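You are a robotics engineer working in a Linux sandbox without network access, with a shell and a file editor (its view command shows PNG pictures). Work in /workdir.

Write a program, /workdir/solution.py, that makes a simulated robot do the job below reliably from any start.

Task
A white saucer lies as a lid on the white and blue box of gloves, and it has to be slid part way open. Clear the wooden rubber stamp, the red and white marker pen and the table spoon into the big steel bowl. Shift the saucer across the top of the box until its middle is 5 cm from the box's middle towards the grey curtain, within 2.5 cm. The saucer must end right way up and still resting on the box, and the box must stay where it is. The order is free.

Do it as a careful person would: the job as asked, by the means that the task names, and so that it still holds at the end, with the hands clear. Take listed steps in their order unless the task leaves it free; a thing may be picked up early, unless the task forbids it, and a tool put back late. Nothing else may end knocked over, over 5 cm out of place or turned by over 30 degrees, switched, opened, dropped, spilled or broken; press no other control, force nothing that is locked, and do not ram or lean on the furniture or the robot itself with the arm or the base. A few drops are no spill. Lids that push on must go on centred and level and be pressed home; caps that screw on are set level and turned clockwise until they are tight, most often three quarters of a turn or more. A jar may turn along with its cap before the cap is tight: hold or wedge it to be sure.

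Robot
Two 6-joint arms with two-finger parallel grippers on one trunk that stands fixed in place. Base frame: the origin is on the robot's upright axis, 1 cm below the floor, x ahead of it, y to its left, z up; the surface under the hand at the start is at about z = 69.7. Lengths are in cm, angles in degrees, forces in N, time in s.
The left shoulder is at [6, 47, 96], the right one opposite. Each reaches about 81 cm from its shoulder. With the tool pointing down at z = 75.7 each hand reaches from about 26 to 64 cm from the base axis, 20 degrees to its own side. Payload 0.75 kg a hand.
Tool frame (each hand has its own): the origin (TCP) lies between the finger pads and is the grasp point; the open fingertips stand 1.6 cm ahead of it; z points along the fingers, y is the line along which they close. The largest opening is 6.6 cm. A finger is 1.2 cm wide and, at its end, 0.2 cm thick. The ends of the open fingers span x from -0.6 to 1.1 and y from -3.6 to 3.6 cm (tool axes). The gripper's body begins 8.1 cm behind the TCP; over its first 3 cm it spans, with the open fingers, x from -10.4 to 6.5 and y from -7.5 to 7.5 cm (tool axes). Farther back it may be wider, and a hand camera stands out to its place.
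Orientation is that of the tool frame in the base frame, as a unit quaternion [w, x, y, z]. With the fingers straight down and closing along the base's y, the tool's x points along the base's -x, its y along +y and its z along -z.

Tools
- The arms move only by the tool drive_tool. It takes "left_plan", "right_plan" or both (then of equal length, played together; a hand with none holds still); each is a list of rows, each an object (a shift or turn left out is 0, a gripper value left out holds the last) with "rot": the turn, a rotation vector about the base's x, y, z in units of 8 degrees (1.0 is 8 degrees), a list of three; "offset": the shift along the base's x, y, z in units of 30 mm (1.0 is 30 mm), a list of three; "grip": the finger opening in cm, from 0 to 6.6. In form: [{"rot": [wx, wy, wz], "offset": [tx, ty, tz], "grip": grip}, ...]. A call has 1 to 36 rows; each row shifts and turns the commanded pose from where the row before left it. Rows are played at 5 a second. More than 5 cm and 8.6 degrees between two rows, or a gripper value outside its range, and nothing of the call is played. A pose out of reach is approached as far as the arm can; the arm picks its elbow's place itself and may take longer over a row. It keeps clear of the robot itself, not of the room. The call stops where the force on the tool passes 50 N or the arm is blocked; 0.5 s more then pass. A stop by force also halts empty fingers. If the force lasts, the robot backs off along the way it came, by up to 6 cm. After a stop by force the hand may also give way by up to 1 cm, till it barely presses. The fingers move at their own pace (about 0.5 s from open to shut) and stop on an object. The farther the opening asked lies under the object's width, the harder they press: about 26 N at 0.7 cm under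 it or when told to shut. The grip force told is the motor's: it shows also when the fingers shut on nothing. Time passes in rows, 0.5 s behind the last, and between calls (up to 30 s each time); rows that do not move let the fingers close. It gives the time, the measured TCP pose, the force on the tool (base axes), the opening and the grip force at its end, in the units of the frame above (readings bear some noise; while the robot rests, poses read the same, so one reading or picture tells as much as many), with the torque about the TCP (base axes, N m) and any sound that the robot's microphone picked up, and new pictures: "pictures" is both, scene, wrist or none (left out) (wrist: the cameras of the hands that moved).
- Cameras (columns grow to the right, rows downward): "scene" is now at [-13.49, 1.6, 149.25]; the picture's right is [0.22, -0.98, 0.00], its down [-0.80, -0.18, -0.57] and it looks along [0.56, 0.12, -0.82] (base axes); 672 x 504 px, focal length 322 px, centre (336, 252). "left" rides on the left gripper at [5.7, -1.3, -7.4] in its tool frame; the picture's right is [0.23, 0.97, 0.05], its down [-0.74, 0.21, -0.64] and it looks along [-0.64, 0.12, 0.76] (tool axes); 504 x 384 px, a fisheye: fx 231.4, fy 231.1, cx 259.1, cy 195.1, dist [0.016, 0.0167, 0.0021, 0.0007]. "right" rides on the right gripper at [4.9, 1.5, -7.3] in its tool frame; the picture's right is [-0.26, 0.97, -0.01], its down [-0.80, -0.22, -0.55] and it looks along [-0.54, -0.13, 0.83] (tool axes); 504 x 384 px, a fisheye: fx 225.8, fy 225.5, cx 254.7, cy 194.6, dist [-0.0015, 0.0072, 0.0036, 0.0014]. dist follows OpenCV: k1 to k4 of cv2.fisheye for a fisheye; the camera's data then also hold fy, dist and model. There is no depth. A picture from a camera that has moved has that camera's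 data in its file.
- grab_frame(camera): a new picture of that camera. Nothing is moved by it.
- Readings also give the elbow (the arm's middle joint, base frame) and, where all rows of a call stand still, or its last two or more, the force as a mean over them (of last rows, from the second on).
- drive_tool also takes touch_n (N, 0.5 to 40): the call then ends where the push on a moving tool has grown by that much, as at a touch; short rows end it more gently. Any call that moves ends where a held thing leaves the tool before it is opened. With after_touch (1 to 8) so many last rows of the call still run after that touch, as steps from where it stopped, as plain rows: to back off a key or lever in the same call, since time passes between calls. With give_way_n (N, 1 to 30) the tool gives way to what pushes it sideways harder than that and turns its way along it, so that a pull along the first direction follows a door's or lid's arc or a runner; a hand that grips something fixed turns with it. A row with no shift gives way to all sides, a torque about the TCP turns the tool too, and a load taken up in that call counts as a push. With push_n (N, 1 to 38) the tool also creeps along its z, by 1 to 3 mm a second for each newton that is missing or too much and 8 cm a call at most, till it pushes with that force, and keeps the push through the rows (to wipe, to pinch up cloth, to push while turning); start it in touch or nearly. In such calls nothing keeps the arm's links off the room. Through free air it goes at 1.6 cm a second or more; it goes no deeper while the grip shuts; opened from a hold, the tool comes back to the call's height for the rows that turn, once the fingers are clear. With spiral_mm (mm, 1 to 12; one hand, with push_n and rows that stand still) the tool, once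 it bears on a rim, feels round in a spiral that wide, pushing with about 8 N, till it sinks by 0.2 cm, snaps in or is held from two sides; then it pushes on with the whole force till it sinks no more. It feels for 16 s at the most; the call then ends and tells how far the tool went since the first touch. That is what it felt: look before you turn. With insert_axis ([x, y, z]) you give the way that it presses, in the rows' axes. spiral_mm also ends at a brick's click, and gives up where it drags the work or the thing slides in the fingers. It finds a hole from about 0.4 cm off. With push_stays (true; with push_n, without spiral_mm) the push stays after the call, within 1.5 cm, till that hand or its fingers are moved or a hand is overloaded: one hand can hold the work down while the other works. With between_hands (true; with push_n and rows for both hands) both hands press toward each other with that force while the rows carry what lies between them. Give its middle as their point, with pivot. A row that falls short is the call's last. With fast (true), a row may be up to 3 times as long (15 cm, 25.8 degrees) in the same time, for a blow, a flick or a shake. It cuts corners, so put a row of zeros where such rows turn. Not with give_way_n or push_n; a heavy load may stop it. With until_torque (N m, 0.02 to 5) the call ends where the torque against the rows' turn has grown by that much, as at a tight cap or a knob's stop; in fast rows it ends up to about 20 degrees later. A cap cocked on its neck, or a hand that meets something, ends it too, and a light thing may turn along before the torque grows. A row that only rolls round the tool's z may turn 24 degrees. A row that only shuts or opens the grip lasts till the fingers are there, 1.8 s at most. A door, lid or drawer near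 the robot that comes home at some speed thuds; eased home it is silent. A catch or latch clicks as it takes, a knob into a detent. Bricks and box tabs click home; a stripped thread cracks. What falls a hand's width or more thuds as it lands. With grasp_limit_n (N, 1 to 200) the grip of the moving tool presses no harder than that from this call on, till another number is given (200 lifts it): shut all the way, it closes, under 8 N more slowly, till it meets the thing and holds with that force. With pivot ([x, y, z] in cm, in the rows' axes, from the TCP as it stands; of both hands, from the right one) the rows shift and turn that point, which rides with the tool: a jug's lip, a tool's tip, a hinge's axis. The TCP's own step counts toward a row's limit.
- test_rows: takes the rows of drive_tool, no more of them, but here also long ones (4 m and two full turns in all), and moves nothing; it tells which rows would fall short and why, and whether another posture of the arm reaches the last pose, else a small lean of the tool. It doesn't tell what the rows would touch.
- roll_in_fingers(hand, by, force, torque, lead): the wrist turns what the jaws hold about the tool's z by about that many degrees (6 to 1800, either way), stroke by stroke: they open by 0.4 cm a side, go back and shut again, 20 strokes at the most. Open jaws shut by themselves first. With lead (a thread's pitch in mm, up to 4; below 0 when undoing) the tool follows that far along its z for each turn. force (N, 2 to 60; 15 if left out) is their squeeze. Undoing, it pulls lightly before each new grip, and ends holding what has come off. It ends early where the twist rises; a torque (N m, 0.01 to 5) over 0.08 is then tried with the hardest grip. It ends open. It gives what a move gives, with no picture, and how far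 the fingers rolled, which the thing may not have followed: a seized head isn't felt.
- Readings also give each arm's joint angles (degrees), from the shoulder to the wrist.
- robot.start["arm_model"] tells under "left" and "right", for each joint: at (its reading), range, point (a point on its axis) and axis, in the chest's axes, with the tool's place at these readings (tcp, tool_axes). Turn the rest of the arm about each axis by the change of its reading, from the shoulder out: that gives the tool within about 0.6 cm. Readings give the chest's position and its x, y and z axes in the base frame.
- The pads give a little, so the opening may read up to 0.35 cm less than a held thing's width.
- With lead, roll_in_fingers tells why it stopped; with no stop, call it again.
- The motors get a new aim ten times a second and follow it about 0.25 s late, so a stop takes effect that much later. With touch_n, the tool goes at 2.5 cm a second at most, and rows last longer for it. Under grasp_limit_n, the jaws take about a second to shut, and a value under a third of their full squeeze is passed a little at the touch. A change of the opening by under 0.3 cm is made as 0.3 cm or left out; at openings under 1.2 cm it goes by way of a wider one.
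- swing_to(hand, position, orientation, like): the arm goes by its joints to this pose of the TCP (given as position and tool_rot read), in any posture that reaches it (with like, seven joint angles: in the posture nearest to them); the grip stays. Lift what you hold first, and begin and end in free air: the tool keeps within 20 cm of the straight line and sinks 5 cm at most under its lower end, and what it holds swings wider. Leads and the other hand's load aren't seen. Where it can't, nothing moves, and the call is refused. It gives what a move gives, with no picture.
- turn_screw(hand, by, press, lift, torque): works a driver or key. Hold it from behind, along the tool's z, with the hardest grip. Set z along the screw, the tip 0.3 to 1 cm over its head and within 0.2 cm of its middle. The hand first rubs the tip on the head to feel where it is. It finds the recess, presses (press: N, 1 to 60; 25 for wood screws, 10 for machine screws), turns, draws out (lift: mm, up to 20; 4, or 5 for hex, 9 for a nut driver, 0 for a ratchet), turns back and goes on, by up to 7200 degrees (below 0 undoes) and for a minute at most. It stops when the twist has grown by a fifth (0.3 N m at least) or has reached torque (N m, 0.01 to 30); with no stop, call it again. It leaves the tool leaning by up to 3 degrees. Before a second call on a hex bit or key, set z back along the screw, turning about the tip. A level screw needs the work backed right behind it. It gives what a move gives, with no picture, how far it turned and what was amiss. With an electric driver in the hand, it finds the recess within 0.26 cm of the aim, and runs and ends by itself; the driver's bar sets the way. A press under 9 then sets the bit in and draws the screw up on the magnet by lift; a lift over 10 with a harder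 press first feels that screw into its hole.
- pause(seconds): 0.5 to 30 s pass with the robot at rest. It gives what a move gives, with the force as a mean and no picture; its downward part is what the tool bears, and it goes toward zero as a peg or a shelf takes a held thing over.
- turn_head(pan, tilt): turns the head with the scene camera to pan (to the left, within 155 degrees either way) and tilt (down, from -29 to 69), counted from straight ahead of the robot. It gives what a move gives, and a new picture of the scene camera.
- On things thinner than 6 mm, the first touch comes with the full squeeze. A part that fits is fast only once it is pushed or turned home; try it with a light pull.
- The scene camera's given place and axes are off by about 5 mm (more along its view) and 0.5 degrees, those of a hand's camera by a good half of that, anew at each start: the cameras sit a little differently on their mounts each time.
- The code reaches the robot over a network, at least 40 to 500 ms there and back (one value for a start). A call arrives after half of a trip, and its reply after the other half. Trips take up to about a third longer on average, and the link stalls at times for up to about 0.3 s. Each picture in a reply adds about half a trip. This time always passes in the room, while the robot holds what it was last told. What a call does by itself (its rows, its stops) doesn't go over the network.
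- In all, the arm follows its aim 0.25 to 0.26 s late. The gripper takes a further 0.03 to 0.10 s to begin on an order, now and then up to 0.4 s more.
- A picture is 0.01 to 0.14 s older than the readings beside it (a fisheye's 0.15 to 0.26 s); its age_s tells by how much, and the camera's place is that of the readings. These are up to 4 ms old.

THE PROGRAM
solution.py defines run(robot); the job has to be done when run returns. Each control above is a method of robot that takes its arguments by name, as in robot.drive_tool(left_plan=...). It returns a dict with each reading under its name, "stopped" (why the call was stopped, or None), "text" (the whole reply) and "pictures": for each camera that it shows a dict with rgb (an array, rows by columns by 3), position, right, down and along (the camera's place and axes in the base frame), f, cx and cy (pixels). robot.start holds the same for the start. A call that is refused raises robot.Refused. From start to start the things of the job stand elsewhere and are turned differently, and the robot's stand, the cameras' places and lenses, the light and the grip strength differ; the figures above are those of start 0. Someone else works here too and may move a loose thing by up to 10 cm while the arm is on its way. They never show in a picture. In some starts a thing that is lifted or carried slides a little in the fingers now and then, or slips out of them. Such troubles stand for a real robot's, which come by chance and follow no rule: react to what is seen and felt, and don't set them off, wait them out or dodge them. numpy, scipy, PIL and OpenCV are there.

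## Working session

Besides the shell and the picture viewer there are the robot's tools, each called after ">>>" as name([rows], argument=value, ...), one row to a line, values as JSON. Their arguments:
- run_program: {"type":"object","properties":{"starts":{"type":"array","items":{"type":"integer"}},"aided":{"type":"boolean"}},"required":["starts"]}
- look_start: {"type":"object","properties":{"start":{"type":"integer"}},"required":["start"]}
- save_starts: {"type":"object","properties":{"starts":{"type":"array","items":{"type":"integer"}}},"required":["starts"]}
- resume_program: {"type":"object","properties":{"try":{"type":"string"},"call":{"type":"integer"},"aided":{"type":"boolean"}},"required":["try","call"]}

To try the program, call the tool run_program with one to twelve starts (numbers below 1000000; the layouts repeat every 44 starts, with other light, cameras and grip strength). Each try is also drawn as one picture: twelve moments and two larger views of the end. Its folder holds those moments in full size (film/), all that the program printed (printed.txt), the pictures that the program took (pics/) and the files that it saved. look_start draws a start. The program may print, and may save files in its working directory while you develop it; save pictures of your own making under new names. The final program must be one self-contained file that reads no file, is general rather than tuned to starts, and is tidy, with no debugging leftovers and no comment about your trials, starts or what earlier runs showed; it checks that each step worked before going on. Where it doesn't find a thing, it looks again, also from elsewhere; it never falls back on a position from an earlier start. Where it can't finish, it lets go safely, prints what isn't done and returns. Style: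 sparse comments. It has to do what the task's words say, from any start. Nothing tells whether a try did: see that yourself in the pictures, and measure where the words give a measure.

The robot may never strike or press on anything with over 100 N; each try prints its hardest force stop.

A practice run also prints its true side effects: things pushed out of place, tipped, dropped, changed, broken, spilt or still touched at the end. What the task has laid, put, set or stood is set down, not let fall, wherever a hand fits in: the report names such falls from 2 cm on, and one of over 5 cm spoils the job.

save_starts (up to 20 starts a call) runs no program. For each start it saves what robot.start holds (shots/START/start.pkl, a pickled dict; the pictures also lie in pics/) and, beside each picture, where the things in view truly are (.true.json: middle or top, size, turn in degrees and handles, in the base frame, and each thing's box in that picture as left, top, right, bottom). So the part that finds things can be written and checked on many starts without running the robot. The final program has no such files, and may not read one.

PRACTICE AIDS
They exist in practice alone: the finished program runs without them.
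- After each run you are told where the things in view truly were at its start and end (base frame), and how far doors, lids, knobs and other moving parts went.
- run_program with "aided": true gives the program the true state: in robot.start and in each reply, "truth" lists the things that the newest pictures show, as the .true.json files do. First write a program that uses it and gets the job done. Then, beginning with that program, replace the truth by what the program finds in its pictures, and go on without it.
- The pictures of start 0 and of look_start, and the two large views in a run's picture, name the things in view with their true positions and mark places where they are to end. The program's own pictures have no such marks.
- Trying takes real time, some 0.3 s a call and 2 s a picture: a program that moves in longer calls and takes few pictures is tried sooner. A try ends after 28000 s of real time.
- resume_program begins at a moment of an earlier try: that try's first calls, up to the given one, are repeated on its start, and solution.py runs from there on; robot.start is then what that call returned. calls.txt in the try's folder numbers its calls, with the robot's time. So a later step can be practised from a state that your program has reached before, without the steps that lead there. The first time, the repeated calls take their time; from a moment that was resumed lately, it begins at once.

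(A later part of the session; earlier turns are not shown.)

```bash
cd /workdir && sed -n 1,420p dev/p3_job.py
```

```text
# ---------------------------------------------------------------- the job

@dataclass
class Handling:
    width: float  # where it is held
    opening: float  # added to the width on the way in
    along: tuple  # least, best and greatest place for the fingers along its axis
    balls: np.ndarray  # its body as rows of (x, y, z, radius)
    height: float = 0  # at which it is held, if not with the fingertips on the surface
    pitch: float = 0


def balls(xs, z, radius, y=0.0):
    return np.stack(np.broadcast_arrays(np.asarray(xs, float), y, z, radius), -1)


HANDLING = {
    'marker': Handling(1.7, 1.2, (-4.3, 0, 4.3), balls(np.linspace(-5.8, 5.8, 9), 0.85, 0.85)),
    'spoon': Handling(0.7, 1.5, (-2.8, -2, 1.5),
                      np.r_[balls([-8.7, -6, -3, 0, 3, 8.6], [0.3, 0.4, 0.8, 1.2, 1.4, 0.9], 0.3),
                            balls([6], 0.9, 0.9), balls([6, 6], 1.0, 0.3, [-1.5, 1.5])]),
    'stamp': Handling(2.9, 3.0, (0, 0, 0),
                      np.r_[balls([0, 0], [KNOB_H, 3.4], [KNOB_R, 0.9]),
                            balls([-2.1, 0, 2.1], 0.9, 0.9, 0.6), balls([-2.1, 0, 2.1], 0.9, 0.9, -0.6)], KNOB_H),
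    'fallen stamp': Handling(1.6, 3.2, (0, 0, 0),
                             np.r_[balls([2.25, -0.3], 1.45, [KNOB_R, 0.9]),
                                   balls([-2.5] * 3, 1.4, 1.4, [-1.6, 0, 1.6])]),
}
HANDLING.update({form: Handling(0.7, 2.0, (-2.3, 0, 1.8), propped(HANDLING['spoon'].balls, pitch),
                                PROPPED_H + 0.4, pitch) for form, pitch in PROPPED.items()})
FORMS = {'stamp': ('stamp', 'fallen stamp'), 'marker': ('marker',), 'spoon': ('spoon',)}

# The gripper behind its fingers: their roots, the rail, the hand camera, its bracket and the wrist.
BODY = np.array([(x, y, -4.6) for x in (-2, 3.2) for y in (-3, 3)]
                + [(x, y, z) for x in (-2.2, 2.2) for y in (-7.5, -5, 5, 7.5) for z in (-7.3, -10.5)]
                + [(6.5, y, z) for y in (-2, 2) for z in (-6.6, -9)]
                + [(x, y, z) for x in (-5, -8, -11) for y in (-2.5, 2.5) for z in (-9.5, -14)]
                + [(x, y, z) for x, y in oval(3.2, 6) for z in (-14, -18, -22)])
# The same parts as blocks, by their undersides: middle x, half length, half width, z.
BLOCKS = np.array([(0.6, 2.6, 3, -4.6), (0, 2.2, 7.5, -7.3), (3, 3.5, 2, -6.6), (-5.5, 5.5, 2.5, -9.5)])
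TRUNK = np.array([18.5, 60.0, 82.5])  # its upper front corner
LOOKOUTS = (-4, 0), (-16, 4), (-16, -16), (0, -16), (16, -4), (-16, 26), (0, 16), (0, 34), (16, 18)
SLIDE, RUN_UP, PUSH_OPENING = 5.0, 1.2, 5.0
SURE, CLEAR, CERTAIN = 0.55, 0.65, 0.75  # how well a model matches
POOR, HOPELESS = 15, 55  # the costs from which a move is avoided, and not tried at all
RELEASE_GAP = 1.6


def optimum(cost, low, high, count=2400):
    """Minimise a cost that takes many candidates at once, by ever narrower sampling."""
    random = np.random.default_rng(0)
    low, high = np.array(low, float), np.array(high, float)
    trials = random.uniform(low, high, (count, len(low)))
    for spread in (0.1, 0.06, 0.04, 0.02, 0.01):
        kept = trials[np.argsort(cost(trials))[:count // 60]]
        moved = random.normal(np.repeat(kept, 15, 0), spread * (high - low))
        trials = np.r_[kept, np.clip(moved, low, high)]
    costs = cost(trials)
    return trials[costs.argmin()], costs.min()


def lack(value, wanted):
    return np.maximum(wanted - value, 0) ** 2


def corner_distance(*outside):
    outside = np.stack(np.broadcast_arrays(*outside), -1)
    return norm(outside.clip(0)) + outside.max(-1).clip(None, 0)


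def posed(xy, z, yaw, lean_along, lean_across):
    """Poses whose lean is given along and across their own heading."""
    along, across = heading(yaw), heading(yaw + 90)
    return np.stack(np.broadcast_arrays(*xy.T, z, yaw, *(lean_along * along + lean_across * across)), -1)


class Job:
    def __init__(self, robot):
        self.robot, self.reply = robot, robot.start
        self.left, self.right = Hand(self, 'left'), Hand(self, 'right')
        self.table, self.scale = FLOOR + TABLE_H, 1.0
        # The table's own axes: from where the box first stood, x runs along it to the curtain.
        self.origin, self.facing, self.table_edge = None, 0.0, -40.0
        self.bad_spots = []  # where no free table was met
        self.scene_shift = np.zeros(3)
        self.seen = {}  # a loose thing that has gone out of sight stays here, with a match of zero
        self.released = {}  # what was let go in the bowl, as balls around the bowl's axis
        self.doubted = None  # a thing let go from fingers that may have been empty
        self.astray = set()  # what has had a mishap, and may lie anywhere and anyhow
        self.misses = {name: [] for name in FORMS}  # where a closer look did not bear out a sighting
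        self.reluctance = {}  # grows with each try of a hand at a thing
        self.overview, self.looked_at = None, None
        self.upsets = 0  # mishaps since the hands were last free
        self.saucer_place, self.pushes = None, 0

    def best_hand(self, cost, low, high):
        plans = [(hand, *optimum(lambda c: cost(hand, c), low, high)) for hand in (self.right, self.left)]
        return min(plans, key=lambda plan: plan[2])

    def nearest_hand(self, xy):
        return self.left if xy[1] > 0 else self.right

    @property
    def placer(self):
        return self.nearest_hand(self.seen['bowl'].xy)

    # ------------------------------------------------------------ where things are

    @property
    def box_top(self):
        return self.table + BOX[2] * self.scale

    def scene(self):
        view = View(self.robot.grab_frame(camera='scene')['pictures']['scene'], self.scene_shift)
        for hand in (self.left, self.right):
            upper_arm = np.array([hand.shoulder, hand.reading('elbow')])
            if ((upper_arm - view.position) @ view.axes[:, 2] > 20).all():
                view.hide(skin(upper_arm, [4, 8]))
        return view

    def look_at(self, hand, xy, z, distance):
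        lean = hand.within_reach(posed(xy, z + 10, 0, 0, 0))[4:]
        over = backed(np.r_[xy, z, 0.45 * bearing(xy - hand.shoulder[:2]), lean], distance)
        self.approach(hand, over, over)
        return hand.view()

    def from_table(self, xy):
        return self.origin + turned(xy, self.facing)

    def in_area(self, xy, low, high):
        local = turned(xy - self.origin, -self.facing)
        return ((local > low) & (local < high)).all(-1)

    def table_room(self, xy):
        """How far places lie inside the table's near edge and clear of the trunk."""
        trunk = np.maximum(xy[..., 0] - TRUNK[0], np.abs(xy[..., 1]) - TRUNK[1])
        edge = (xy - self.origin) @ heading(self.facing) - self.table_edge
        return np.min([trunk, edge, *(norm(xy - spot) - 4 for spot in self.bad_spots)], 0)

    def workable(self, xy, reach):
        near = norm(np.abs(xy) - self.left.shoulder[:2]) < reach
        return near & (np.abs(xy) > TRUNK[:2]).any(-1) & self.in_area(xy, (self.table_edge - 2, -28), (24, 46))

    def on_box(self, xy, margin=0.0):
        box = self.seen['box']
        return (np.abs(turned(xy - box.xy, -box.yaw)) < BOX[:2] * self.scale / 2 + margin).all(-1)

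    def near(self, name, xy, radius):
        return norm(xy - self.seen[name].xy) < radius * self.scale

    def in_bowl(self, thing):
        return self.near('bowl', thing.xy, 7.5) and thing.z > self.table

    def update(self, view, name, reach, turn=0):
        found = view.find(self.seen[name], self.scale, reach, turn)
        if found.match >= SURE:
            self.seen[name] = found
        note('update', found)
        return found.match >= SURE

    def find_bowl(self, view, centre, reach, allowed=None):
        """Its apparent size gives the workplace's scale, and with it a first guess of the table's height."""
        self.scale = 1.02
        for reach, step, spread in ((reach, 0.4, span(0.17, 0.012)), (3, 0.1, span(0.04, 0.002))):
            scales = self.scale + spread
            bowls = view.scan('bowl', centre, reach, step, [(FLOOR + TABLE_H * s, s, 0) for s in scales], allowed)
            centre = best_of(bowls).xy
            self.scale = np.average(scales, weights=[lack(best_of(bowls).score - b.score, 0.06) for b in bowls])
        self.table = FLOOR + TABLE_H * self.scale
        return centre

    def find_fixtures(self, view, bowl_xy):
        bowl = view.find(Sighting('bowl', bowl_xy, self.table), self.scale, 8)
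        guess = Sighting('box', bowl.xy, self.table, bearing(bowl.xy - view.position[:2]))
        box = view.find(guess, self.scale, 40, 80, lambda xy: np.abs(norm(xy - bowl.xy) - 28) < 13)
        self.origin, self.facing = box.xy, box.yaw
        self.seen = {'bowl': bowl, 'box': box,
                     'saucer': view.find(Sighting('saucer', box.xy, self.box_top), self.scale, 8),
                     'tub': view.find(Sighting('tub', self.from_table([10, -24]), self.table, bearing(view.axes[:, 2])),
                                      self.scale, 24, 0, lambda xy: self.in_area(xy, (-12, -38), (32, -12)))}
        note('survey', self.scale, self.table, *self.seen.values())
        return np.mean([box.match, self.seen['saucer'].match, bowl.match])

    def find_table_edge(self, view):
        """It shows as a dark band about parallel to the box's end, unless the trunk hides it."""
        def darkening(turn):
            xy = self.from_table(turned(np.stack(np.meshgrid(along, np.arange(-30, 46), indexing='ij'), -1), turn))
            light = view.brightness(np.insert(xy, 2, self.table, -1))
            over_trunk = xy + (view.position[:2] - xy) * (TRUNK[2] - self.table) / (view.position[2] - self.table)
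            light[(np.abs(over_trunk) < TRUNK[:2] + 1.5).all(-1)] = np.nan
            drops = [np.nanmedian(row) if np.isfinite(row).sum() > 15 else 0 for row in light[:-6] - light[6:]]
            return np.array(drops) - 0.04 * abs(turn)

        along = np.arange(-7, -40, -0.25)
        steps = max(map(darkening, span(6, 2)), key=max)
        self.table_edge = max([self.table_edge, *along[4:-2][steps > max(0.2, 0.6 * max(steps))]])
        note('edge', max(steps), self.table_edge)

    def face(self, pan):
        for hand in (self.left, self.right):
            hand.make_way(pan)
        self.reply = self.robot.turn_head(pan=float(np.clip(pan, -150, 150)), tilt=55)
        return self.scene()

    def first_look(self):
        """Look about for the bowl that has the box and the saucer beside it."""
        def untried(xy):
            near = norm(np.abs(xy) - self.left.shoulder[:2]) < 85
            return near & np.all([norm(xy - place) > 12 for _, place in tried], 0)

        def inspect(xy):
            centred = self.face(bearing(xy - view.position[:2]) - 10)
            return centred, self.find_fixtures(centred, self.find_bowl(centred, xy, 16))

        tried = []
        for pan in self.robot.start['head pan, tilt'][0] + np.array([0, -20, 20, -50, 50]):
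            view, way = self.face(pan), heading(pan)
            centre = view.position[:2] + (65 + 35 * abs(way[1])) * way
            bowl_xy = self.find_bowl(view, centre, 28 + 20 * np.abs(way[::-1]), untried)
            view, match = inspect(bowl_xy)
            if match > CLEAR + 0.05:
                return view
            tried.append((match, bowl_xy))
        view, match = inspect(max(tried, key=lambda trial: trial[0])[1])
        if match < CLEAR - 0.05:
            raise Trouble('the bowl, the box and the saucer are not all in view')
        return view

    def feel_table(self):
        def pose(c):
            return posed(self.from_table(c[..., :2]), self.table, self.facing + c[..., 2], 0, 0)

        def cost(hand, c):
            poses = pose(c)
            return (self.awkwardness(hand, poses) + 0.2 * lack(self.finger_room(poses, 0), 7)
                    + lack(self.table_room(poses[:, :2]), 5.5) + 0.1 * norm(c[:, :2]))

        hand, spot, _ = self.best_hand(cost, (-26, -20, -60), (6, 28, 60))
        goal = pose(spot)
        hand.grip(1.3)
        self.bad_spots.append(goal[:2])
        self.travel(hand, goal + 3 * UP)
        felt, height = hand.lower(goal - 4 * UP), hand.tip[2]
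        note('table', hand.side, spot, height - self.table)
        hand.nudge(5 * UP[:3])
        hand.grip(OPEN)
        if not felt or height - self.table > 2.4:
            raise Trouble('the table was not felt where it should be')
        self.bad_spots.pop()
        return height

    def survey(self):
        """Measure the workplace, and line the head camera up with a hand's."""
        view = self.first_look()
        self.find_table_edge(view)
        self.find_things(view)
        felt = self.feel_table()
        self.scale *= np.sqrt((view.position[2] - felt) / (view.position[2] - self.table))
        self.table = felt
        self.find_fixtures(view, self.seen['bowl'].xy)
        self.find_things(view)
        saucer = self.seen['saucer']
        close = self.look_at(self.nearest_hand(saucer.xy), saucer.xy, saucer.z, 14).find(saucer, self.scale, 6)
        note('shift', close, close.xy - saucer.xy)
        if close.match >= SURE:
            trust = 0.6 + 0.2 * ramp(norm(saucer.xy - view.position[:2]), 70, 100)
            self.scene_shift[:2] = trust * (close.xy - saucer.xy)
        return True

    def search(self, view, name, centre, reach):
        """The best sighting of a loose thing on any surface that could bear it and that the camera can see."""
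        def sight_line(xy, height):
            return xy + (view.position[:2] - xy) * height * self.scale / (view.position[2] - self.table)

        def on_saucer(xy):
            return self.near('saucer', xy, 4)

        def on_table(xy):
            hidden = [self.near('bowl', sight_line(xy, h), r) for r, h in zip(BOWL_R, BOWL_H)]
            hidden += [self.near('tub', sight_line(xy, h), TUB_FOOT_R) for h in (0, TUB_H / 2, TUB_H)]
            hidden += [self.on_box(xy), self.on_box(sight_line(xy, BOX[2] - 1))]
            misses = sum(norm(xy - place) < 4 for place in self.misses[name] if view is self.overview)
            return self.workable(xy, 76) & ~np.any(hidden, 0) & (misses < 2)

        surfaces = [(self.table, on_table), (self.box_top, lambda xy: self.on_box(xy, 1) & ~on_saucer(xy)),
                    (self.box_top + (0.6 if name == 'stamp' else 1.3) * self.scale, on_saucer)]
        if name != 'spoon':
            surfaces.append((self.table + (0.4 if name == 'stamp' else 2.4), lambda xy: self.near('bowl', xy, 6)))
        options = [(form, *surface) for surface in surfaces for form in FORMS[name]]
        if name == 'spoon' and name in self.astray:
            options += [(form, self.table, lambda xy: self.on_box(xy, 5.5) & ~self.on_box(xy, -1)) for form in PROPPED]
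        grid = centre + np.stack(np.meshgrid(*(span(r, 0.5) for r in np.broadcast_to(reach, 2))), -1)
        found = []
        for form, z, allowed in options:
            area = grid[allowed(grid)]
            if len(area):
                guess, turn = Sighting(form, (area.min(0) + area.max(0)) / 2, z), 90 if form == 'stamp' else 180
                found.append(view.find(guess, self.scale, np.ptp(area, axis=0) / 2, turn, allowed))
        note('search', *found)
        found = [f for f in found if min(f.score, f.match) >= SURE + 0.04 * (name == 'spoon')]
        return max(found, key=lambda thing: self.credit(view, thing), default=None)

    def credit(self, view, thing):
        """A sighting's score, less if nothing could rest that way, and more if the head camera agrees with it."""
        body = thing.points(HANDLING[thing.model].balls * self.scale)
        low = body[:, 2] < self.box_top - 2.5
        credit = thing.score - 0.15 * self.on_box(body[low, :2], -1.5).any()
        if thing.model in PROPPED:
            credit -= 0.04 if self.on_box(body[~low, :2], 1).any() else 0.2
        if view is not self.overview:
            credit += 0.7 * self.overview.find(thing, self.scale, 1.6, 5).score
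        return credit

    def look_around(self):
        self.park()
        if self.looked_at is self.reply:
            return
        self.looked_at, view = self.reply, self.scene()
        self.update(view, 'bowl', 14)
        self.update(view, 'box', 12, 20)
        self.update(view, 'saucer', 12)
        self.find_things(view)

    def find_things(self, view):
        self.overview = view
        for name in FORMS:
            found = self.search(view, name, self.origin, 50)
            weak = not found or (found.match < CERTAIN and not self.in_bowl(found))
            if weak and name in self.released:
                self.seen.pop(name, None)
            elif found:
                self.seen[name] = replace(found, match=SURE) if weak and name in self.astray else found
            elif name in self.seen:
                self.seen[name] = replace(self.seen[name], match=0)

    def locate(self, name, enough):
        """Unless the head camera has seen a thing well enough, look all over the table with the hands' cameras."""
        spots = self.from_table(LOOKOUTS)
        if name in self.seen:
            spots = np.r_[[self.seen[name].xy], spots]
        for xy in spots[self.workable(spots, 72)]:
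            known = self.seen.get(name)
            if known and known.match > enough:
                break
            found = self.search(self.look_at(self.nearest_hand(xy), xy, self.table, 24), name, xy, 16)
            if found and not (known and known.match > found.match):
                self.seen[name] = found

    # ------------------------------------------------------------ keeping clear

    def distance(self, points, skip=(), inside=False):
        """From points, outside or inside the bowl, to the nearest obstacle other than the table."""
        xy, s = points[..., :2], self.scale
        z = points[..., 2] - self.table
        far = [corner_distance(*np.moveaxis(np.abs(points) - TRUNK, -1, 0))]
        for name, thing in self.seen.items():
            if name in skip:
                continue
            r = norm(xy - thing.xy)
            if name == 'box':
                side = np.abs(turned(xy - thing.xy, -thing.yaw)) - BOX[:2] * s / 2
                far.append(corner_distance(side[..., 0], side[..., 1], z - BOX[2] * s))
            elif name == 'saucer':
                far.append(corner_distance(r - SAUCER_R * s, np.abs(z - (BOX[2] + SAUCER_H - 0.5) * s) - 0.5))
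            elif name == 'tub':
                wall = r - np.interp(z / s, [0, TUB_H], [TUB_FOOT_R, TUB_R]) * s
                far.append(corner_distance(wall, z - TUB_H * s) - 1.5)
            elif name == 'bowl':
                wall = 0.8 * (r - np.interp(z / s, BOWL_H, BOWL_R) * s)
                far.append(corner_distance(np.where(inside, -wall, wall), z - BOWL_H[-1] * s))
            else:
                body = HANDLING[thing.model].balls * s
                far += [norm(points - centre) - radius for centre, radius in zip(thing.points(body), body[:, 3])]
        for name in self.released.keys() - self.seen.keys():
            far += [norm(points - [*self.seen['bowl'].xy, 0] - ball[:3]) - ball[3] for ball in self.released[name]]
        return np.min(far, 0)

    def rim_room(self, poses):
        rim = self.seen['bowl'].points(np.insert(oval(BOWL_R[-1], 36), 2, BOWL_H[-1], 1) * self.scale)
        x, y, z = np.moveaxis((rim - poses[:, None, :3]) @ tool_axes(poses) + TIP, -1, 0)[..., None]
        middle, length, width, underside = BLOCKS.T
        return corner_distance(np.abs(x - middle) - length, np.abs(y) - width, z - underside).min((1, 2))

    def crowding(self, hand, poses):
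        """A cost for how near the gripper's body and the forearm come to anything, and the wrist to its limits."""
        body = placed(poses, BODY)
        wall = np.interp((poses[:, 2:3] - self.table) / self.scale, BOWL_H, BOWL_R)
        inside = self.near('bowl', poses[:, None, :2], np.maximum(wall, 9))
        far = self.distance(body, inside=inside & self.near('bowl', body[..., :2], BOWL_R[-1]))
        far = np.minimum(far, body[..., 2] - self.table)
        if inside.any():
            far = np.where(inside, np.minimum(far, self.rim_room(poses)[:, None]), far)
        joints = hand.joints(poses)
        elbow, wrist, _ = hand.links(joints)
        far = np.minimum(far.min(-1), self.distance(np.linspace(wrist, elbow, 9)).min(0) - 3)
        roll = np.abs([joints[:, 5], hand.roll(poses)]).max(0)
        limits = lack(joints[:, 4], 20) + lack(-joints[:, 4], -115) + 0.5 * lack(-roll, -155)
        return 0.25 * lack(far, 3.7) + lack(far, 2.3) + 8 * lack(far, 1.6) + 0.1 * limits

    def awkwardness(self, hand, poses):
        """Crowding, and the lack of reach to spare for feeling the way down."""
        spare = -np.maximum(*hand.overreach(poses - 1.3 * UP))
        return self.crowding(hand, poses) + 3.5 * lack(spare, 0.9) + 60 * hand.shortfall(poses) ** 2

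    def finger_room(self, poses, opening, skip=()):
        return self.distance(placed(poses, np.concatenate([finger(opening, 1), finger(opening, -1)], -2)), skip).min(-1)

    def load_room(self, hand, poses, skip=()):
        return (self.distance(placed(poses, hand.load[:, :3]), skip) - hand.load[:, 3]).min(-1)

    def descent_room(self, hand, poses, skip=()):
        """For the load on its way down, and for the fingers on their way down and up again."""
        rooms = [self.load_room(hand, poses + rise * UP, skip) for rise in (0, 3, 6.5)]
        opening = 2 * hand.load[:, 3].max() + RELEASE_GAP
        rooms += [self.finger_room(poses + rise * UP, opening, skip) for rise in (0, 5)]
        return np.min(rooms, 0)

    def travel(self, hand, goal):
```

```bash
cd /workdir && sed -n 420,745p dev/p3_job.py
```

```text
    def travel(self, hand, goal):
        """Go up, across and down to a pose, no higher than the obstacles demand."""
        if goal is not hand.rest:
            self.park(self.left if hand is self.right else self.right)
        here, goal = hand.pose, hand.unwound(goal)
        routes = []
        for z in min(here[2], goal[2]) + np.arange(0, 36, 2.5):
            start, end = (pose + UP * max(z - pose[2], 0) for pose in (here, goal))
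            for via in (None, (30, -10), (30, 5), (40, -3)):
                middle = [] if via is None else [np.r_[via, (start[2:] + end[2:]) / 2]]
                routes.append([start, *middle, end, goal])

        def cost(route):
            poses = hand.path(route, 2.0)
            room = self.finger_room(poses, hand.opening)
            if hand.held_width:
                room = np.minimum(room, self.load_room(hand, poses))
            aside = np.abs((poses[:, :2] - self.from_table([0, 8])) @ heading(self.facing + 90))
            low = lack(poses[:, 2] - self.table, 22 * ramp(aside, 15, 30))
            return (self.crowding(hand, poses) + lack(room, 3.5) + 0.02 * low + 0.15).sum()

        hand.follow(*min(routes, key=cost))

    def park(self, *hands):
        for hand in hands or (self.left, self.right):
            if not hand.at_rest:
                self.travel(hand, hand.rest)

    def headroom(self, hand, poses):
        return sum(self.crowding(hand, hand.within_reach(poses + rise * UP)) for rise in (5, 10))

    def approach(self, hand, pose, target):
        """Travel to about a pose, to where there is room to go on to a target."""
        def cost(shifts):
            poses = pose + np.pad(shifts, ((0, 0), (0, 3)))
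            onward = sum(self.crowding(hand, hand.within_reach(poses + k * (target - poses))) for k in (0, 0.4))
            room = self.finger_room(poses, OPEN)
            return onward + self.headroom(hand, poses) + lack(room, 2.5) + 0.1 * norm(shifts) ** 2

        shift, _ = optimum(cost, (-5, -5, -2), (5, 5, 2), 400)
        note('approach', shift)
        self.travel(hand, pose + np.r_[shift, 0, 0, 0])

    # ------------------------------------------------------------ picking up

    # A choice is (along, turn, lean_along, lean_across, skew). Where room is short, a rod that lies
    # on the table is taken askew, and the closing fingers turn it.

    def grasp_opening(self, thing, choice):
        how = HANDLING[thing.model]
        cos, sin = heading(choice[..., 4])
        return np.minimum((how.width * self.scale + how.opening + 1.7 * np.abs(sin)) / cos, OPEN)

    def grasp_pose(self, thing, choice):
        along, turn, lean_along, lean_across, skew = np.moveaxis(choice, -1, 0)
        how = HANDLING[thing.model]
        xy = thing.xy + np.multiply.outer(along * self.scale, heading(thing.yaw))
        yaw = thing.yaw + (turn if thing.model == 'stamp' else 180 * np.round(turn / 180) + skew)
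        if how.height:
            z = thing.z + (how.height + np.tan(np.radians(how.pitch)) * along) * self.scale
            return backed(posed(xy, z, yaw, lean_along, lean_across), -1.7)
        lower_corner = (self.grasp_opening(thing, choice) / 2 * np.abs(heading(lean_across)[1])
                        + 0.6 * np.abs(heading(lean_along)[1]))
        return posed(xy, thing.z + lower_corner, yaw, lean_along, lean_across)

    def gripped(self, thing, choice):
        """A thing's balls as they lie once the fingers have closed."""
        x, y, z, radius = (HANDLING[thing.model].balls * self.scale).T
        along = choice[..., :1] * self.scale
        (cos, sin), axis = heading(thing.yaw + choice[..., 4:]), heading(thing.yaw)
        return np.stack(np.broadcast_arrays(thing.xy[0] + along * axis[0] + (x - along) * cos - y * sin,
                                            thing.xy[1] + along * axis[1] + (x - along) * sin + y * cos,
                                            thing.z + z, radius), -1)

    def grasp_cost(self, hand, name, thing, choices):
        along, turn, lean_along, lean_across, skew = choices.T
        how, reverse = HANDLING[thing.model], np.abs(turn) > 90
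        poses, body = self.grasp_pose(thing, choices), self.gripped(thing, choices)
        skip = [name] + [n for n, top in (('box', self.table + 3), ('saucer', self.box_top + 0.2)) if thing.z > top]
        room = self.finger_room(poses, self.grasp_opening(thing, choices), skip)
        turning_room = (self.distance(body[..., :3], skip) - body[..., 3]).min(-1)
        tipping = ('saucer' in skip) * lack(-norm(poses[:, :2] - self.seen['saucer'].xy), -1.5)
        seen_end_on = bool(how.pitch) * lack(np.where(reverse, -how.pitch, how.pitch) + lean_along, -25)
        return (self.awkwardness(hand, poses) + 0.3 * self.headroom(hand, poses) + tipping + 0.03 * seen_end_on
                + 6 * lack(room, 0.8) + 0.08 * (along - how.along[1]) ** 2
                + (lean_along / 14) ** 2 + (lean_across / (12 if thing.model == 'stamp' else 7)) ** 2
                + np.abs(skew) / 12 * (1 + 3 * lack(turning_room, 1)) + (skew / 40) ** 2
                + 0.5 * (thing.model == 'spoon') * reverse + 0.02 * lack(-np.abs(hand.roll(poses)), -143))

    def model_load(self, hand, thing, choice, pose):
        body, axes = self.gripped(thing, choice), tool_axes(pose)
        hand.load = np.c_[(body[:, :3] - pose[:3]) @ axes + TIP, body[:, 3]]
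        hand.load_up = axes[2]

    def grasp_choice(self, hand, name, thing, along=None, lean=None):
        how = HANDLING[thing.model]
        alongs, leans = how.along if along is None else [along], (-38, 38) if lean is None else [lean]
        skew = 45 if not how.height and thing.z < self.table + 1 else 0
        return optimum(lambda c: self.grasp_cost(hand, name, thing, c),
                       (alongs[0], -180, leans[0], -30, -skew), (alongs[-1], 180, leans[-1], 30, skew))

    def grasp_and_onward(self, hand, name, **fixed):
        """A choice, its cost, and that of putting the load down afterwards."""
        thing = self.seen[name]
        choice, cost = self.grasp_choice(hand, name, thing, **fixed)
        if cost > HOPELESS:
            return choice, np.inf, np.inf
        self.model_load(hand, thing, choice, self.grasp_pose(thing, choice))
        _, onward = self.plan_delivery(hand, name, choice)
        return choice, cost, onward if onward < HOPELESS or hand is self.placer else np.inf

    def plan_grasp(self, name):
        """Choose a hand and a grasp, with a view to where the load can go from there."""
        plans = []
        for hand in (self.left, self.right):
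            ways = [self.grasp_and_onward(hand, name)]
            if hand is self.placer and norm(self.seen['bowl'].xy - hand.shoulder[:2]) > REACH + 2:
                # Only a leaning hand reaches a far bowl, and the grasp may have to share that lean.
                ways += [self.grasp_and_onward(hand, name, lean=lean) for lean in (-22, -14, 14, 22, 30, 38)]
            elif name != 'stamp' and hand is not self.placer and ways[0][2] > POOR:
                alongs = HANDLING[self.seen[name].model].along
                ways += [self.grasp_and_onward(hand, name, along=along, lean=0) for along in alongs]
            note('grasps', hand.side[0], np.array([way[1:] for way in ways]).round(1).tolist())
            choice, cost, onward = min(ways, key=lambda way: way[1] + 0.5 * way[2])
            handing_over = 0 if hand is self.placer else 2.2 + 0.5 * onward
            plans.append((cost + handing_over + self.reluctance[hand], hand, choice))
        cost, hand, choice = min(plans, key=lambda plan: plan[0])
        note('plan', name, hand.side[0], choice.round(1), cost)
        if cost == np.inf:
            raise NoWay('no hand has room to take it')
        self.reluctance[hand] += 1 if hand is self.placer else 5
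        return hand, choice

    def aim(self, hand, name, choice):
        """Bring the open fingers over a thing by the hand's camera; tell whether it still lay as planned."""
        thing = self.seen[name]
        grasp = self.grasp_pose(thing, choice)
        self.approach(hand, backed(grasp, 13), grasp)
        view = hand.view()
        found = view.find(thing, self.scale, 3.5, 20)
        note('far', found)
        if found.match < CLEAR or (name in self.astray and found.match < CERTAIN):
            found = self.search(view, name, thing.xy, 13) or found
            moved = norm(found.xy - thing.xy) > 3.5 or abs(wrap(found.yaw - thing.yaw)) > 20
            if found.match < (SURE - 0.1 if thing.match > CLEAR else SURE) or (moved and found.score < CLEAR):
                self.misses[name].append(thing.xy)
                raise Trouble('it is no longer there')
            if moved or (found.model, found.z) != (thing.model, thing.z):
                self.seen[name] = found
                return None
            found.yaw = thing.yaw + wrap(found.yaw - thing.yaw)
        least = min(SURE, found.match - 0.1)
        hovers = (4.8 if HANDLING[found.model].height else 3.6 + 3.3 * abs(heading(choice[3])[1])) + np.arange(7)
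        rooms = [self.finger_room(backed(self.grasp_pose(found, choice), h), OPEN, (name,)) for h in hovers]
        hover = hovers[np.minimum(rooms, 1.2).argmax()]
        for _ in range(4):
            grasp = self.grasp_pose(found, choice)
            hand.settle(backed(grasp, hover), 0.5)
            last, found = found, hand.view().find(found, self.scale, 2.4, 10, stretch=0.075)
            note('near', found, hand.tip, hover)
            if found.match < least:
                raise Trouble('it is no longer there')
            off = np.abs(turned(found.xy - last.xy, -grasp[3]))
            if off[0] < 1.5 and off[1] < 0.8 and abs(found.yaw - last.yaw) < 6:
                break
        return found, hover

    def pick(self, name):
        for _ in range(3):
            hand, choice = self.plan_grasp(name)
            aimed = self.aim(hand, name, choice)
            if aimed:
                break
        else:
            raise Trouble('it does not stay in one place')
        thing, hover = aimed
        self.seen[name] = thing
        grasp = self.grasp_pose(thing, choice)
        hand.grip(self.grasp_opening(thing, choice))
        hand.settle(backed(grasp, hover - 0.7), 0.25)
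        hand.settle(backed(grasp, 1.9))
        if HANDLING[thing.model].height:
            hand.settle(grasp, 0.25)
        else:
            hand.lower(backed(grasp, -2))
            above = hand.tip[2] - grasp[2]
            note('down', above, hand.tip - grasp[:3], grasp)
            if above > 1.0:
                raise Trouble('the fingers met something on the way down')
            thing = replace(thing, z=thing.z + above)
            if name == 'spoon' and self.on_box(thing.xy):
                hand.unweight()  # fingers that bear on the box drag it as they close
        hand.grip(0)
        note('grip', hand.opening, hand.reading('finger_force'), hand.tip - grasp[:3])
        width = HANDLING[thing.model].width * self.scale
        if name != 'spoon' and hand.opening < 0.65 * width:
            hand.grip(self.grasp_opening(thing, choice))
            raise Trouble('the fingers have no firm hold of it')
        self.model_load(hand, thing, choice, hand.pose)
        hand.held_width = width
        hand.check_hold()
        del self.seen[name]
        self.lift(hand)
        note('lifted', hand.opening)
        if hand.opening < SHUT:
            hand.nudge(10 * UP[:3], pace=1.5)
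            if self.scene().find(thing, self.scale, 3, 50).match > CLEAR:
                hand.held_width = None
                raise Trouble('the fingers missed it')
        return hand, choice

    def lift(self, hand):
        """Raise the load, drawing it out from under whatever hangs over it."""
        def cost(shifts):
            aside = hand.pose + np.pad(shifts, ((0, 0), (0, 4)))
            levels = [hand.within_reach(aside + rise * UP) for rise in (5, 8, 11)]
            return 0.1 * norm(shifts) ** 2 + sum(self.crowding(hand, poses) + 3 * lack(self.load_room(hand, poses), 1.5)
                                                 for poses in levels)

        shift, _ = optimum(cost, (-8, -8), (8, 8), 400)
        note('lift', shift)
        hand.nudge(np.r_[shift, 5], pace=1.0)

    # ------------------------------------------------------------ putting down

    def resting(self, hand, poses, floor):
        """The poses at the height at which the load meets a floor, given as a function of xy."""
        points = placed(poses, hand.load[:, :3])
        rise = floor(points[..., :2]) + hand.load[:, 3] - points[..., 2]
        return poses + UP * rise.max(-1)[..., None]

    def tilting(self, hand, poses):
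        """A cost for how far the load leans from the way it lay; a tall one may lean least."""
        up = np.degrees(tool_axes(poses)[:, 2] - hand.load_up)
        return (norm(up) / 3) ** 2 if hand.load_is_tall else (up[:, 0] / 15) ** 2 + (up[:, 1] / 14) ** 2

    def let_go(self, hand):
        """Open a little, draw the fingers out, and open them fully above everything low."""
        hand.held_width = None
        gaps = 0.4, 0.8, 1.2, RELEASE_GAP, RELEASE_GAP
        hand.drive([{'grip': float(min(OPEN, hand.opening + gap))} for gap in gaps])
        hand.follow(backed(hand.pose, 6), pace=1.0)
        hand.nudge(UP[:3] * max(0, self.table + BOWL_H[-1] * self.scale + 4 - hand.tip[2]))
        hand.grip(OPEN)

    def sunk(self, hand, poses):
        """A lying load swivels in the fingers until they meet the table themselves."""
        return poses if hand.load_is_tall else poses - UP * (poses[..., 2:3] - self.table - 0.5).clip(0)

    def table_spot(self, hand, skip=()):
        """A pose, and its cost, that sets the load on free table within reach of the hand near the bowl."""
        def pose(c):
            poses = posed(self.from_table(c[..., :2]), 0, *np.moveaxis(c[..., 2:], -1, 0))
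            return self.resting(hand, poses, lambda xy: self.table)

        def cost(c):
            poses = self.sunk(hand, pose(c))
            retakes = []
            for turn in (0, 180):
                retake = self.placer.within_reach(poses * [1, 1, 1, 1, 0, 0] + [0, 0, 0, turn, 0, 0], 1.0)
                retakes.append(self.awkwardness(self.placer, retake) + (norm(retake[:, 4:]) / 10) ** 2)
            edge = self.table_room(placed(poses, hand.load[:, :3])[..., :2]).min(-1)
            room = np.minimum(self.descent_room(hand, poses, skip), self.finger_room(poses + 3 * UP, OPEN, skip) + 1)
            return (self.awkwardness(hand, poses) + np.min(retakes, 0) + 6 * lack(room, 3) + 0.08 * lack(room, 7)
                    + 4 * lack(edge, 3.5) + 0.03 * lack(edge, 10) + 4 * self.tilting(hand, poses)
                    + 1e-5 * (hand.roll(poses) - hand.roll(hand.pose)) ** 2)

        choice, total = optimum(cost, (max(self.table_edge, -28), -14, -180, -30, -30), (8, 30, 180, 30, 30), 6000)
        return pose(choice), total

    def put_on_table(self, hand, goal):
        note('relay', goal, self.descent_room(hand, goal[None])[0])
        try:
            self.travel(hand, goal + 5 * UP)
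            hand.settle(goal + 2 * UP, 0.5)
            if not hand.lower(self.sunk(hand, goal) - 4 * UP):
                raise Trouble('the table was not felt where it should be')
        except Trouble:
            if hand.held_width:
                self.bad_spots.append(goal[:2])
            raise
        self.let_go(hand)

    def box_spot(self, hand, name, choice, side):
        """A pose, and its cost, that lays a rod across the box's near end."""
        box = self.seen['box']
        xy = box.xy - (BOX[0] / 2 - 2.1) * self.scale * heading(box.yaw)
        laid = Sighting(name, xy, self.box_top, box.yaw + side)

        def cost(c):
            room = self.load_room(hand, self.grasp_pose(laid, c), ('box', 'saucer', name))
            return self.grasp_cost(hand, name, laid, c) + 200 * lack(room, 1.5) + ((c[:, 2] - choice[2]) / 3) ** 2

        best, total = optimum(cost, (*choice[:2], -38, -30, 0), (*choice[:2], 38, 30, 0), 600)
        return self.grasp_pose(laid, best), total + self.grasp_choice(self.placer, name, laid)[1]

    def plan_delivery(self, hand, name, choice):
        """A move, and its cost, that puts the load in the bowl, or lays it down for the hand nearer to the bowl."""
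        def direct():
            return partial(self.put_in_bowl, hand, name), self.bowl_spot(hand, name)[1]

        def relay(put, goal, cost):
            return partial(put, hand, goal), cost

        if hand is self.placer:
            return direct()
        plans = [relay(self.put_on_table, *self.table_spot(hand, (name,)))]
        if plans[0][1] > POOR / 2 and norm(self.seen['bowl'].xy - hand.shoulder[:2]) < REACH + 13:
            plans.append(direct())
        if plans[0][1] > POOR and (name == 'marker' or (name == 'spoon' and name in self.astray)):
            plans += [relay(self.put_on_box, *self.box_spot(hand, name, choice, side)) for side in (-90, 90)]
        return min(plans, key=lambda plan: plan[1])

    def put_on_box(self, hand, goal):
        self.travel(hand, goal + 8 * UP)
        hand.settle(goal + 4 * UP, 0.5)
        saucer = hand.view().find(self.seen['saucer'], self.scale, 3)
        note('box relay', goal, saucer, self.seen['saucer'])
        if saucer.match < SURE - 0.1:
            raise Trouble('the saucer is no longer there')
        goal[:2] += saucer.xy - self.seen['saucer'].xy
        hand.settle(goal + 2 * UP, 0.2)
        if not hand.lower(goal - 2.5 * UP):
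            raise Trouble("the box's top was not felt where it should be")
        self.let_go(hand)
```

```bash
cd /workdir && sed -n 820,1200p dev/p3_job.py; cat dev/mock.py
```

```text
        self.astray.discard(name)
        self.doubted = name if hand.opening < SHUT else None
        self.let_go(hand)

    def move_bowl(self, bowl):
        for name in FORMS:
            if name in self.seen and self.in_bowl(self.seen[name]):
                self.seen[name] = replace(self.seen[name], xy=self.seen[name].xy + bowl.xy - self.seen['bowl'].xy)
        self.seen['bowl'] = bowl

    def free_hands(self):
        """Set down what is held, and get the hands up and open."""
        for hand in (self.left, self.right):
            if not hand.at_rest:
                drawn = backed(hand.pose, 5)
                hand.follow(drawn, drawn + UP * max(0, self.table + 18 * self.scale - drawn[2]), pace=1.5)
            if hand.held_width:
                self.put_on_table(hand, self.table_spot(hand)[0])
            elif hand.opening < OPEN - 0.2:
                hand.grip(OPEN)

    def retire(self):
        self.free_hands()
        self.park()
        return True

    def is_cleared(self, name):
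        """What was let go in the bowl may lie hidden there, but must not be seen anywhere else."""
        self.look_around()
        if name not in self.released:
            self.locate(name, CLEAR)
        elif name == self.doubted:
            self.locate(name, CERTAIN)
            self.doubted = None
        thing = self.seen.get(name)
        if thing and thing.match > CERTAIN and not self.in_bowl(thing):
            self.released.pop(name, None)
        if not (thing and thing.match) and name not in self.released:
            raise NoWay('it is nowhere to be seen')
        return name in self.released or self.in_bowl(thing)

    def persist(self, subject, step, tries):
        """Repeat a step until it reports its aim reached, recovering from mishaps on the way."""
        for _ in range(tries):
            if self.upsets > 4:
                break
            try:
                if self.upsets:
                    self.free_hands()
                    self.upsets = 0
                if step():
                    return True
            except (Trouble, self.robot.Refused) as trouble:
                print(f'{subject}: {trouble}')
                self.upsets += 1
                self.astray.add(subject)
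                if isinstance(trouble, NoWay):
                    break
        return False

    def carry(self, name):
        """Bring a thing one stage nearer to the bowl; tell whether it was there already."""
        if self.is_cleared(name):
            return True
        hand, choice = self.pick(name)
        deliver, _ = self.plan_delivery(hand, name, choice)
        deliver()
        return False

    def clear(self, name):
        self.reluctance = {self.left: 0, self.right: 0}
        return self.persist(name, lambda: self.carry(name), 7) or name in self.released

    # ------------------------------------------------------------ the saucer

    # A choice is (turn, lean_along, lean_across, bearing). Both open fingers push the rim,
    # which keeps the saucer on its line.

    def push_pose(self, choice, centre, gone=-RUN_UP):
        turn, lean_along, lean_across, course = np.moveaxis(choice, -1, 0)
        contact = np.sqrt((SAUCER_R * self.scale) ** 2 - (PUSH_OPENING / 2 + 0.1) ** 2) + 0.85
        poses = posed(centre + (heading(course) * (gone - contact)).T, self.box_top + SAUCER_H * self.scale,
                      course + 180 * np.round(turn / 180), lean_along, lean_across)
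        return backed(poses, 0.7 - SAUCER_H * self.scale)

    def plan_push(self, way):
        def cost(hand, c):
            length, miss = norm(way) * heading(c[:, 3] - bearing(way))
            start, end = self.push_pose(c, self.seen['saucer'].xy), self.push_pose(c, self.seen['saucer'].xy, length)
            back = -(start[:, 4:] * heading(c[:, 3]).T).sum(1)
            room = np.min([self.finger_room(p, OPEN, ('box', 'saucer')) for p in (start + 4 * UP, start, end)], 0)
            return (self.awkwardness(hand, start) + self.awkwardness(hand, end) + 0.3 * self.headroom(hand, end)
                    + 3 * lack(room, 2.5) + 3 * miss ** 2 + ((back - 8) / 12) ** 2 + (c[:, 2] / 4) ** 2)

        return self.best_hand(cost, (-180, -35, -15, bearing(way) - 50), (180, 35, 15, bearing(way) + 50))

    def push_saucer(self, hand, choice, length):
        saucer = self.seen['saucer']
        planned = self.push_pose(choice, saucer.xy)
        camera_trails = abs(choice[0]) < 90
        lookout = self.push_pose(choice, saucer.xy, length) if camera_trails else planned
        self.travel(hand, lookout + 9 * UP)
        hand.settle(lookout + 4 * UP, 0.5)
        close = hand.view().find(saucer, self.scale, 3)
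        note('saucer near', close)
        if close.match < SURE - 0.1:
            raise Trouble('the saucer is no longer there')
        hand.grip(PUSH_OPENING)
        start, above = self.push_pose(choice, close.xy), 0
        hand.follow(start + 4 * UP, pace=1.2)
        hand.settle(start + 1.5 * UP, 0.3)
        if self.on_box(planned[:2], -1.0):
            felt = hand.lower(start + (self.box_top - 2.3 - start[2]) * UP)
            above = hand.tip[2] - self.box_top
            if not felt or above > 1.3:
                raise Trouble("the box's top was not felt where it should be")
        hand.settle(start + above * UP, 0.2)
        for gone in np.linspace(-RUN_UP, length, int(length + RUN_UP) + 2)[1:]:
            hand.follow(self.push_pose(choice, close.xy, gone) + above * UP, pace=0.5)
        hand.nudge(np.r_[-1.5 * heading(choice[3]), 1.5], pace=0.7)
        hand.nudge(7 * UP[:3])
        hand.grip(OPEN)

    def place_saucer(self):
        """Push the saucer towards its place; tell whether it was there already."""
        self.look_around()
        way = self.saucer_place - self.seen['saucer'].xy
        note('way', way)
        if norm(way) < min(1.0 + 0.25 * self.pushes, 1.9):
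            return True
        hand, choice, cost = self.plan_push(way)
        note('push plan', hand.side, choice, cost, way)
        if norm(way) < 1.9 and cost > 3:
            return True
        if cost > HOPELESS:
            raise NoWay('no hand has room to push it')
        self.pushes += 1
        self.push_saucer(hand, choice, way @ heading(choice[3]))
        return False

    def slide_saucer(self):
        """Its place lies along the box, away from the robot, towards the curtain."""
        if any(self.on_box(self.seen[name].xy, 1) for name in FORMS if name in self.seen and name not in self.released):
            print('saucer: loose things on the box are in its way')
            return False
        if not self.pushes:
            self.saucer_place = self.seen['box'].xy + SLIDE * heading(self.seen['box'].yaw)
        return self.persist('saucer', self.place_saucer, 5)


def run(robot):
    job = Job(robot)
    undone = ['nothing was cleared', 'the saucer was not slid']
    if job.persist('survey', job.survey, 3):
        # Each round checks the one before, and makes good what it finds amiss.
        for _ in range(3):
            undone = [f'the {name} is not in the bowl' for name in FORMS if not job.clear(name)]
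            if not job.slide_saucer():
                undone.append('the saucer is not in its place')
    if not job.persist('parking', job.retire, 3):
        undone.append('the hands are not clear')
    print(f"Not done: {'; '.join(undone)}." if undone else 'Done.')
import pickle,json,os,sys,numpy as np,types,time
S=types.ModuleType('S');sys.modules['S']=S
exec(''.join(open(f'/workdir/dev/{p}').read() for p in('p1_vision.py','p2_hand.py','p3_job.py')),S.__dict__)
S.note=lambda *a:None
np.set_printoptions(precision=1,suppress=True,linewidth=200)
def shot(s):
    d=pickle.load(open(f'/workdir/shots/{s}/start.pkl','rb'));T={}
    for c in('scene','left','right'):
        for t in json.load(open(f'/workdir/shots/{s}/pics/000_{c}.true.json'))['things']: T.setdefault(t['name'],t)
    return d,T
def job(d,pic=None):
    r=types.SimpleNamespace(start=d);j=S.Job(r)
    j.face=lambda pan:S.View(pic or d['pictures']['scene'])
    return j
def fmt(a): return f'<{a.model} {a.xy[0]:.1f},{a.xy[1]:.1f} y{a.yaw:.0f} m{a.match:.2f}>'
def true_job(s,bowl=None,tub=None,edge=-40):
    d,T=shot(s);j=job(d);b=T['box of nitrile gloves'];j.table=b['foot_top_z'][0];j.scale=b['size'][0]/20.5
    G=S.Sighting;xy=lambda n,k='centre':np.array(T[n][k][:2])
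    j.origin,j.facing,j.table_edge=xy('box of nitrile gloves'),b['yaw'],edge
    j.seen={'box':G('box',j.origin,j.table,b['yaw']),'saucer':G('saucer',xy('saucer'),j.box_top),'bowl':G('bowl',np.array(bowl) if bowl else xy('mixing bowl','top'),j.table),
      'tub':G('tub',np.array(tub),j.table),'stamp':G('stamp',xy('rubber stamp'),j.box_top+.6*j.scale,T['rubber stamp']['yaw']),
      'marker':G('marker',xy('marker pen'),j.box_top,T['marker pen']['yaw']),'spoon':G('spoon',xy('spoon'),j.box_top,T['spoon']['yaw'])}
    return j
```

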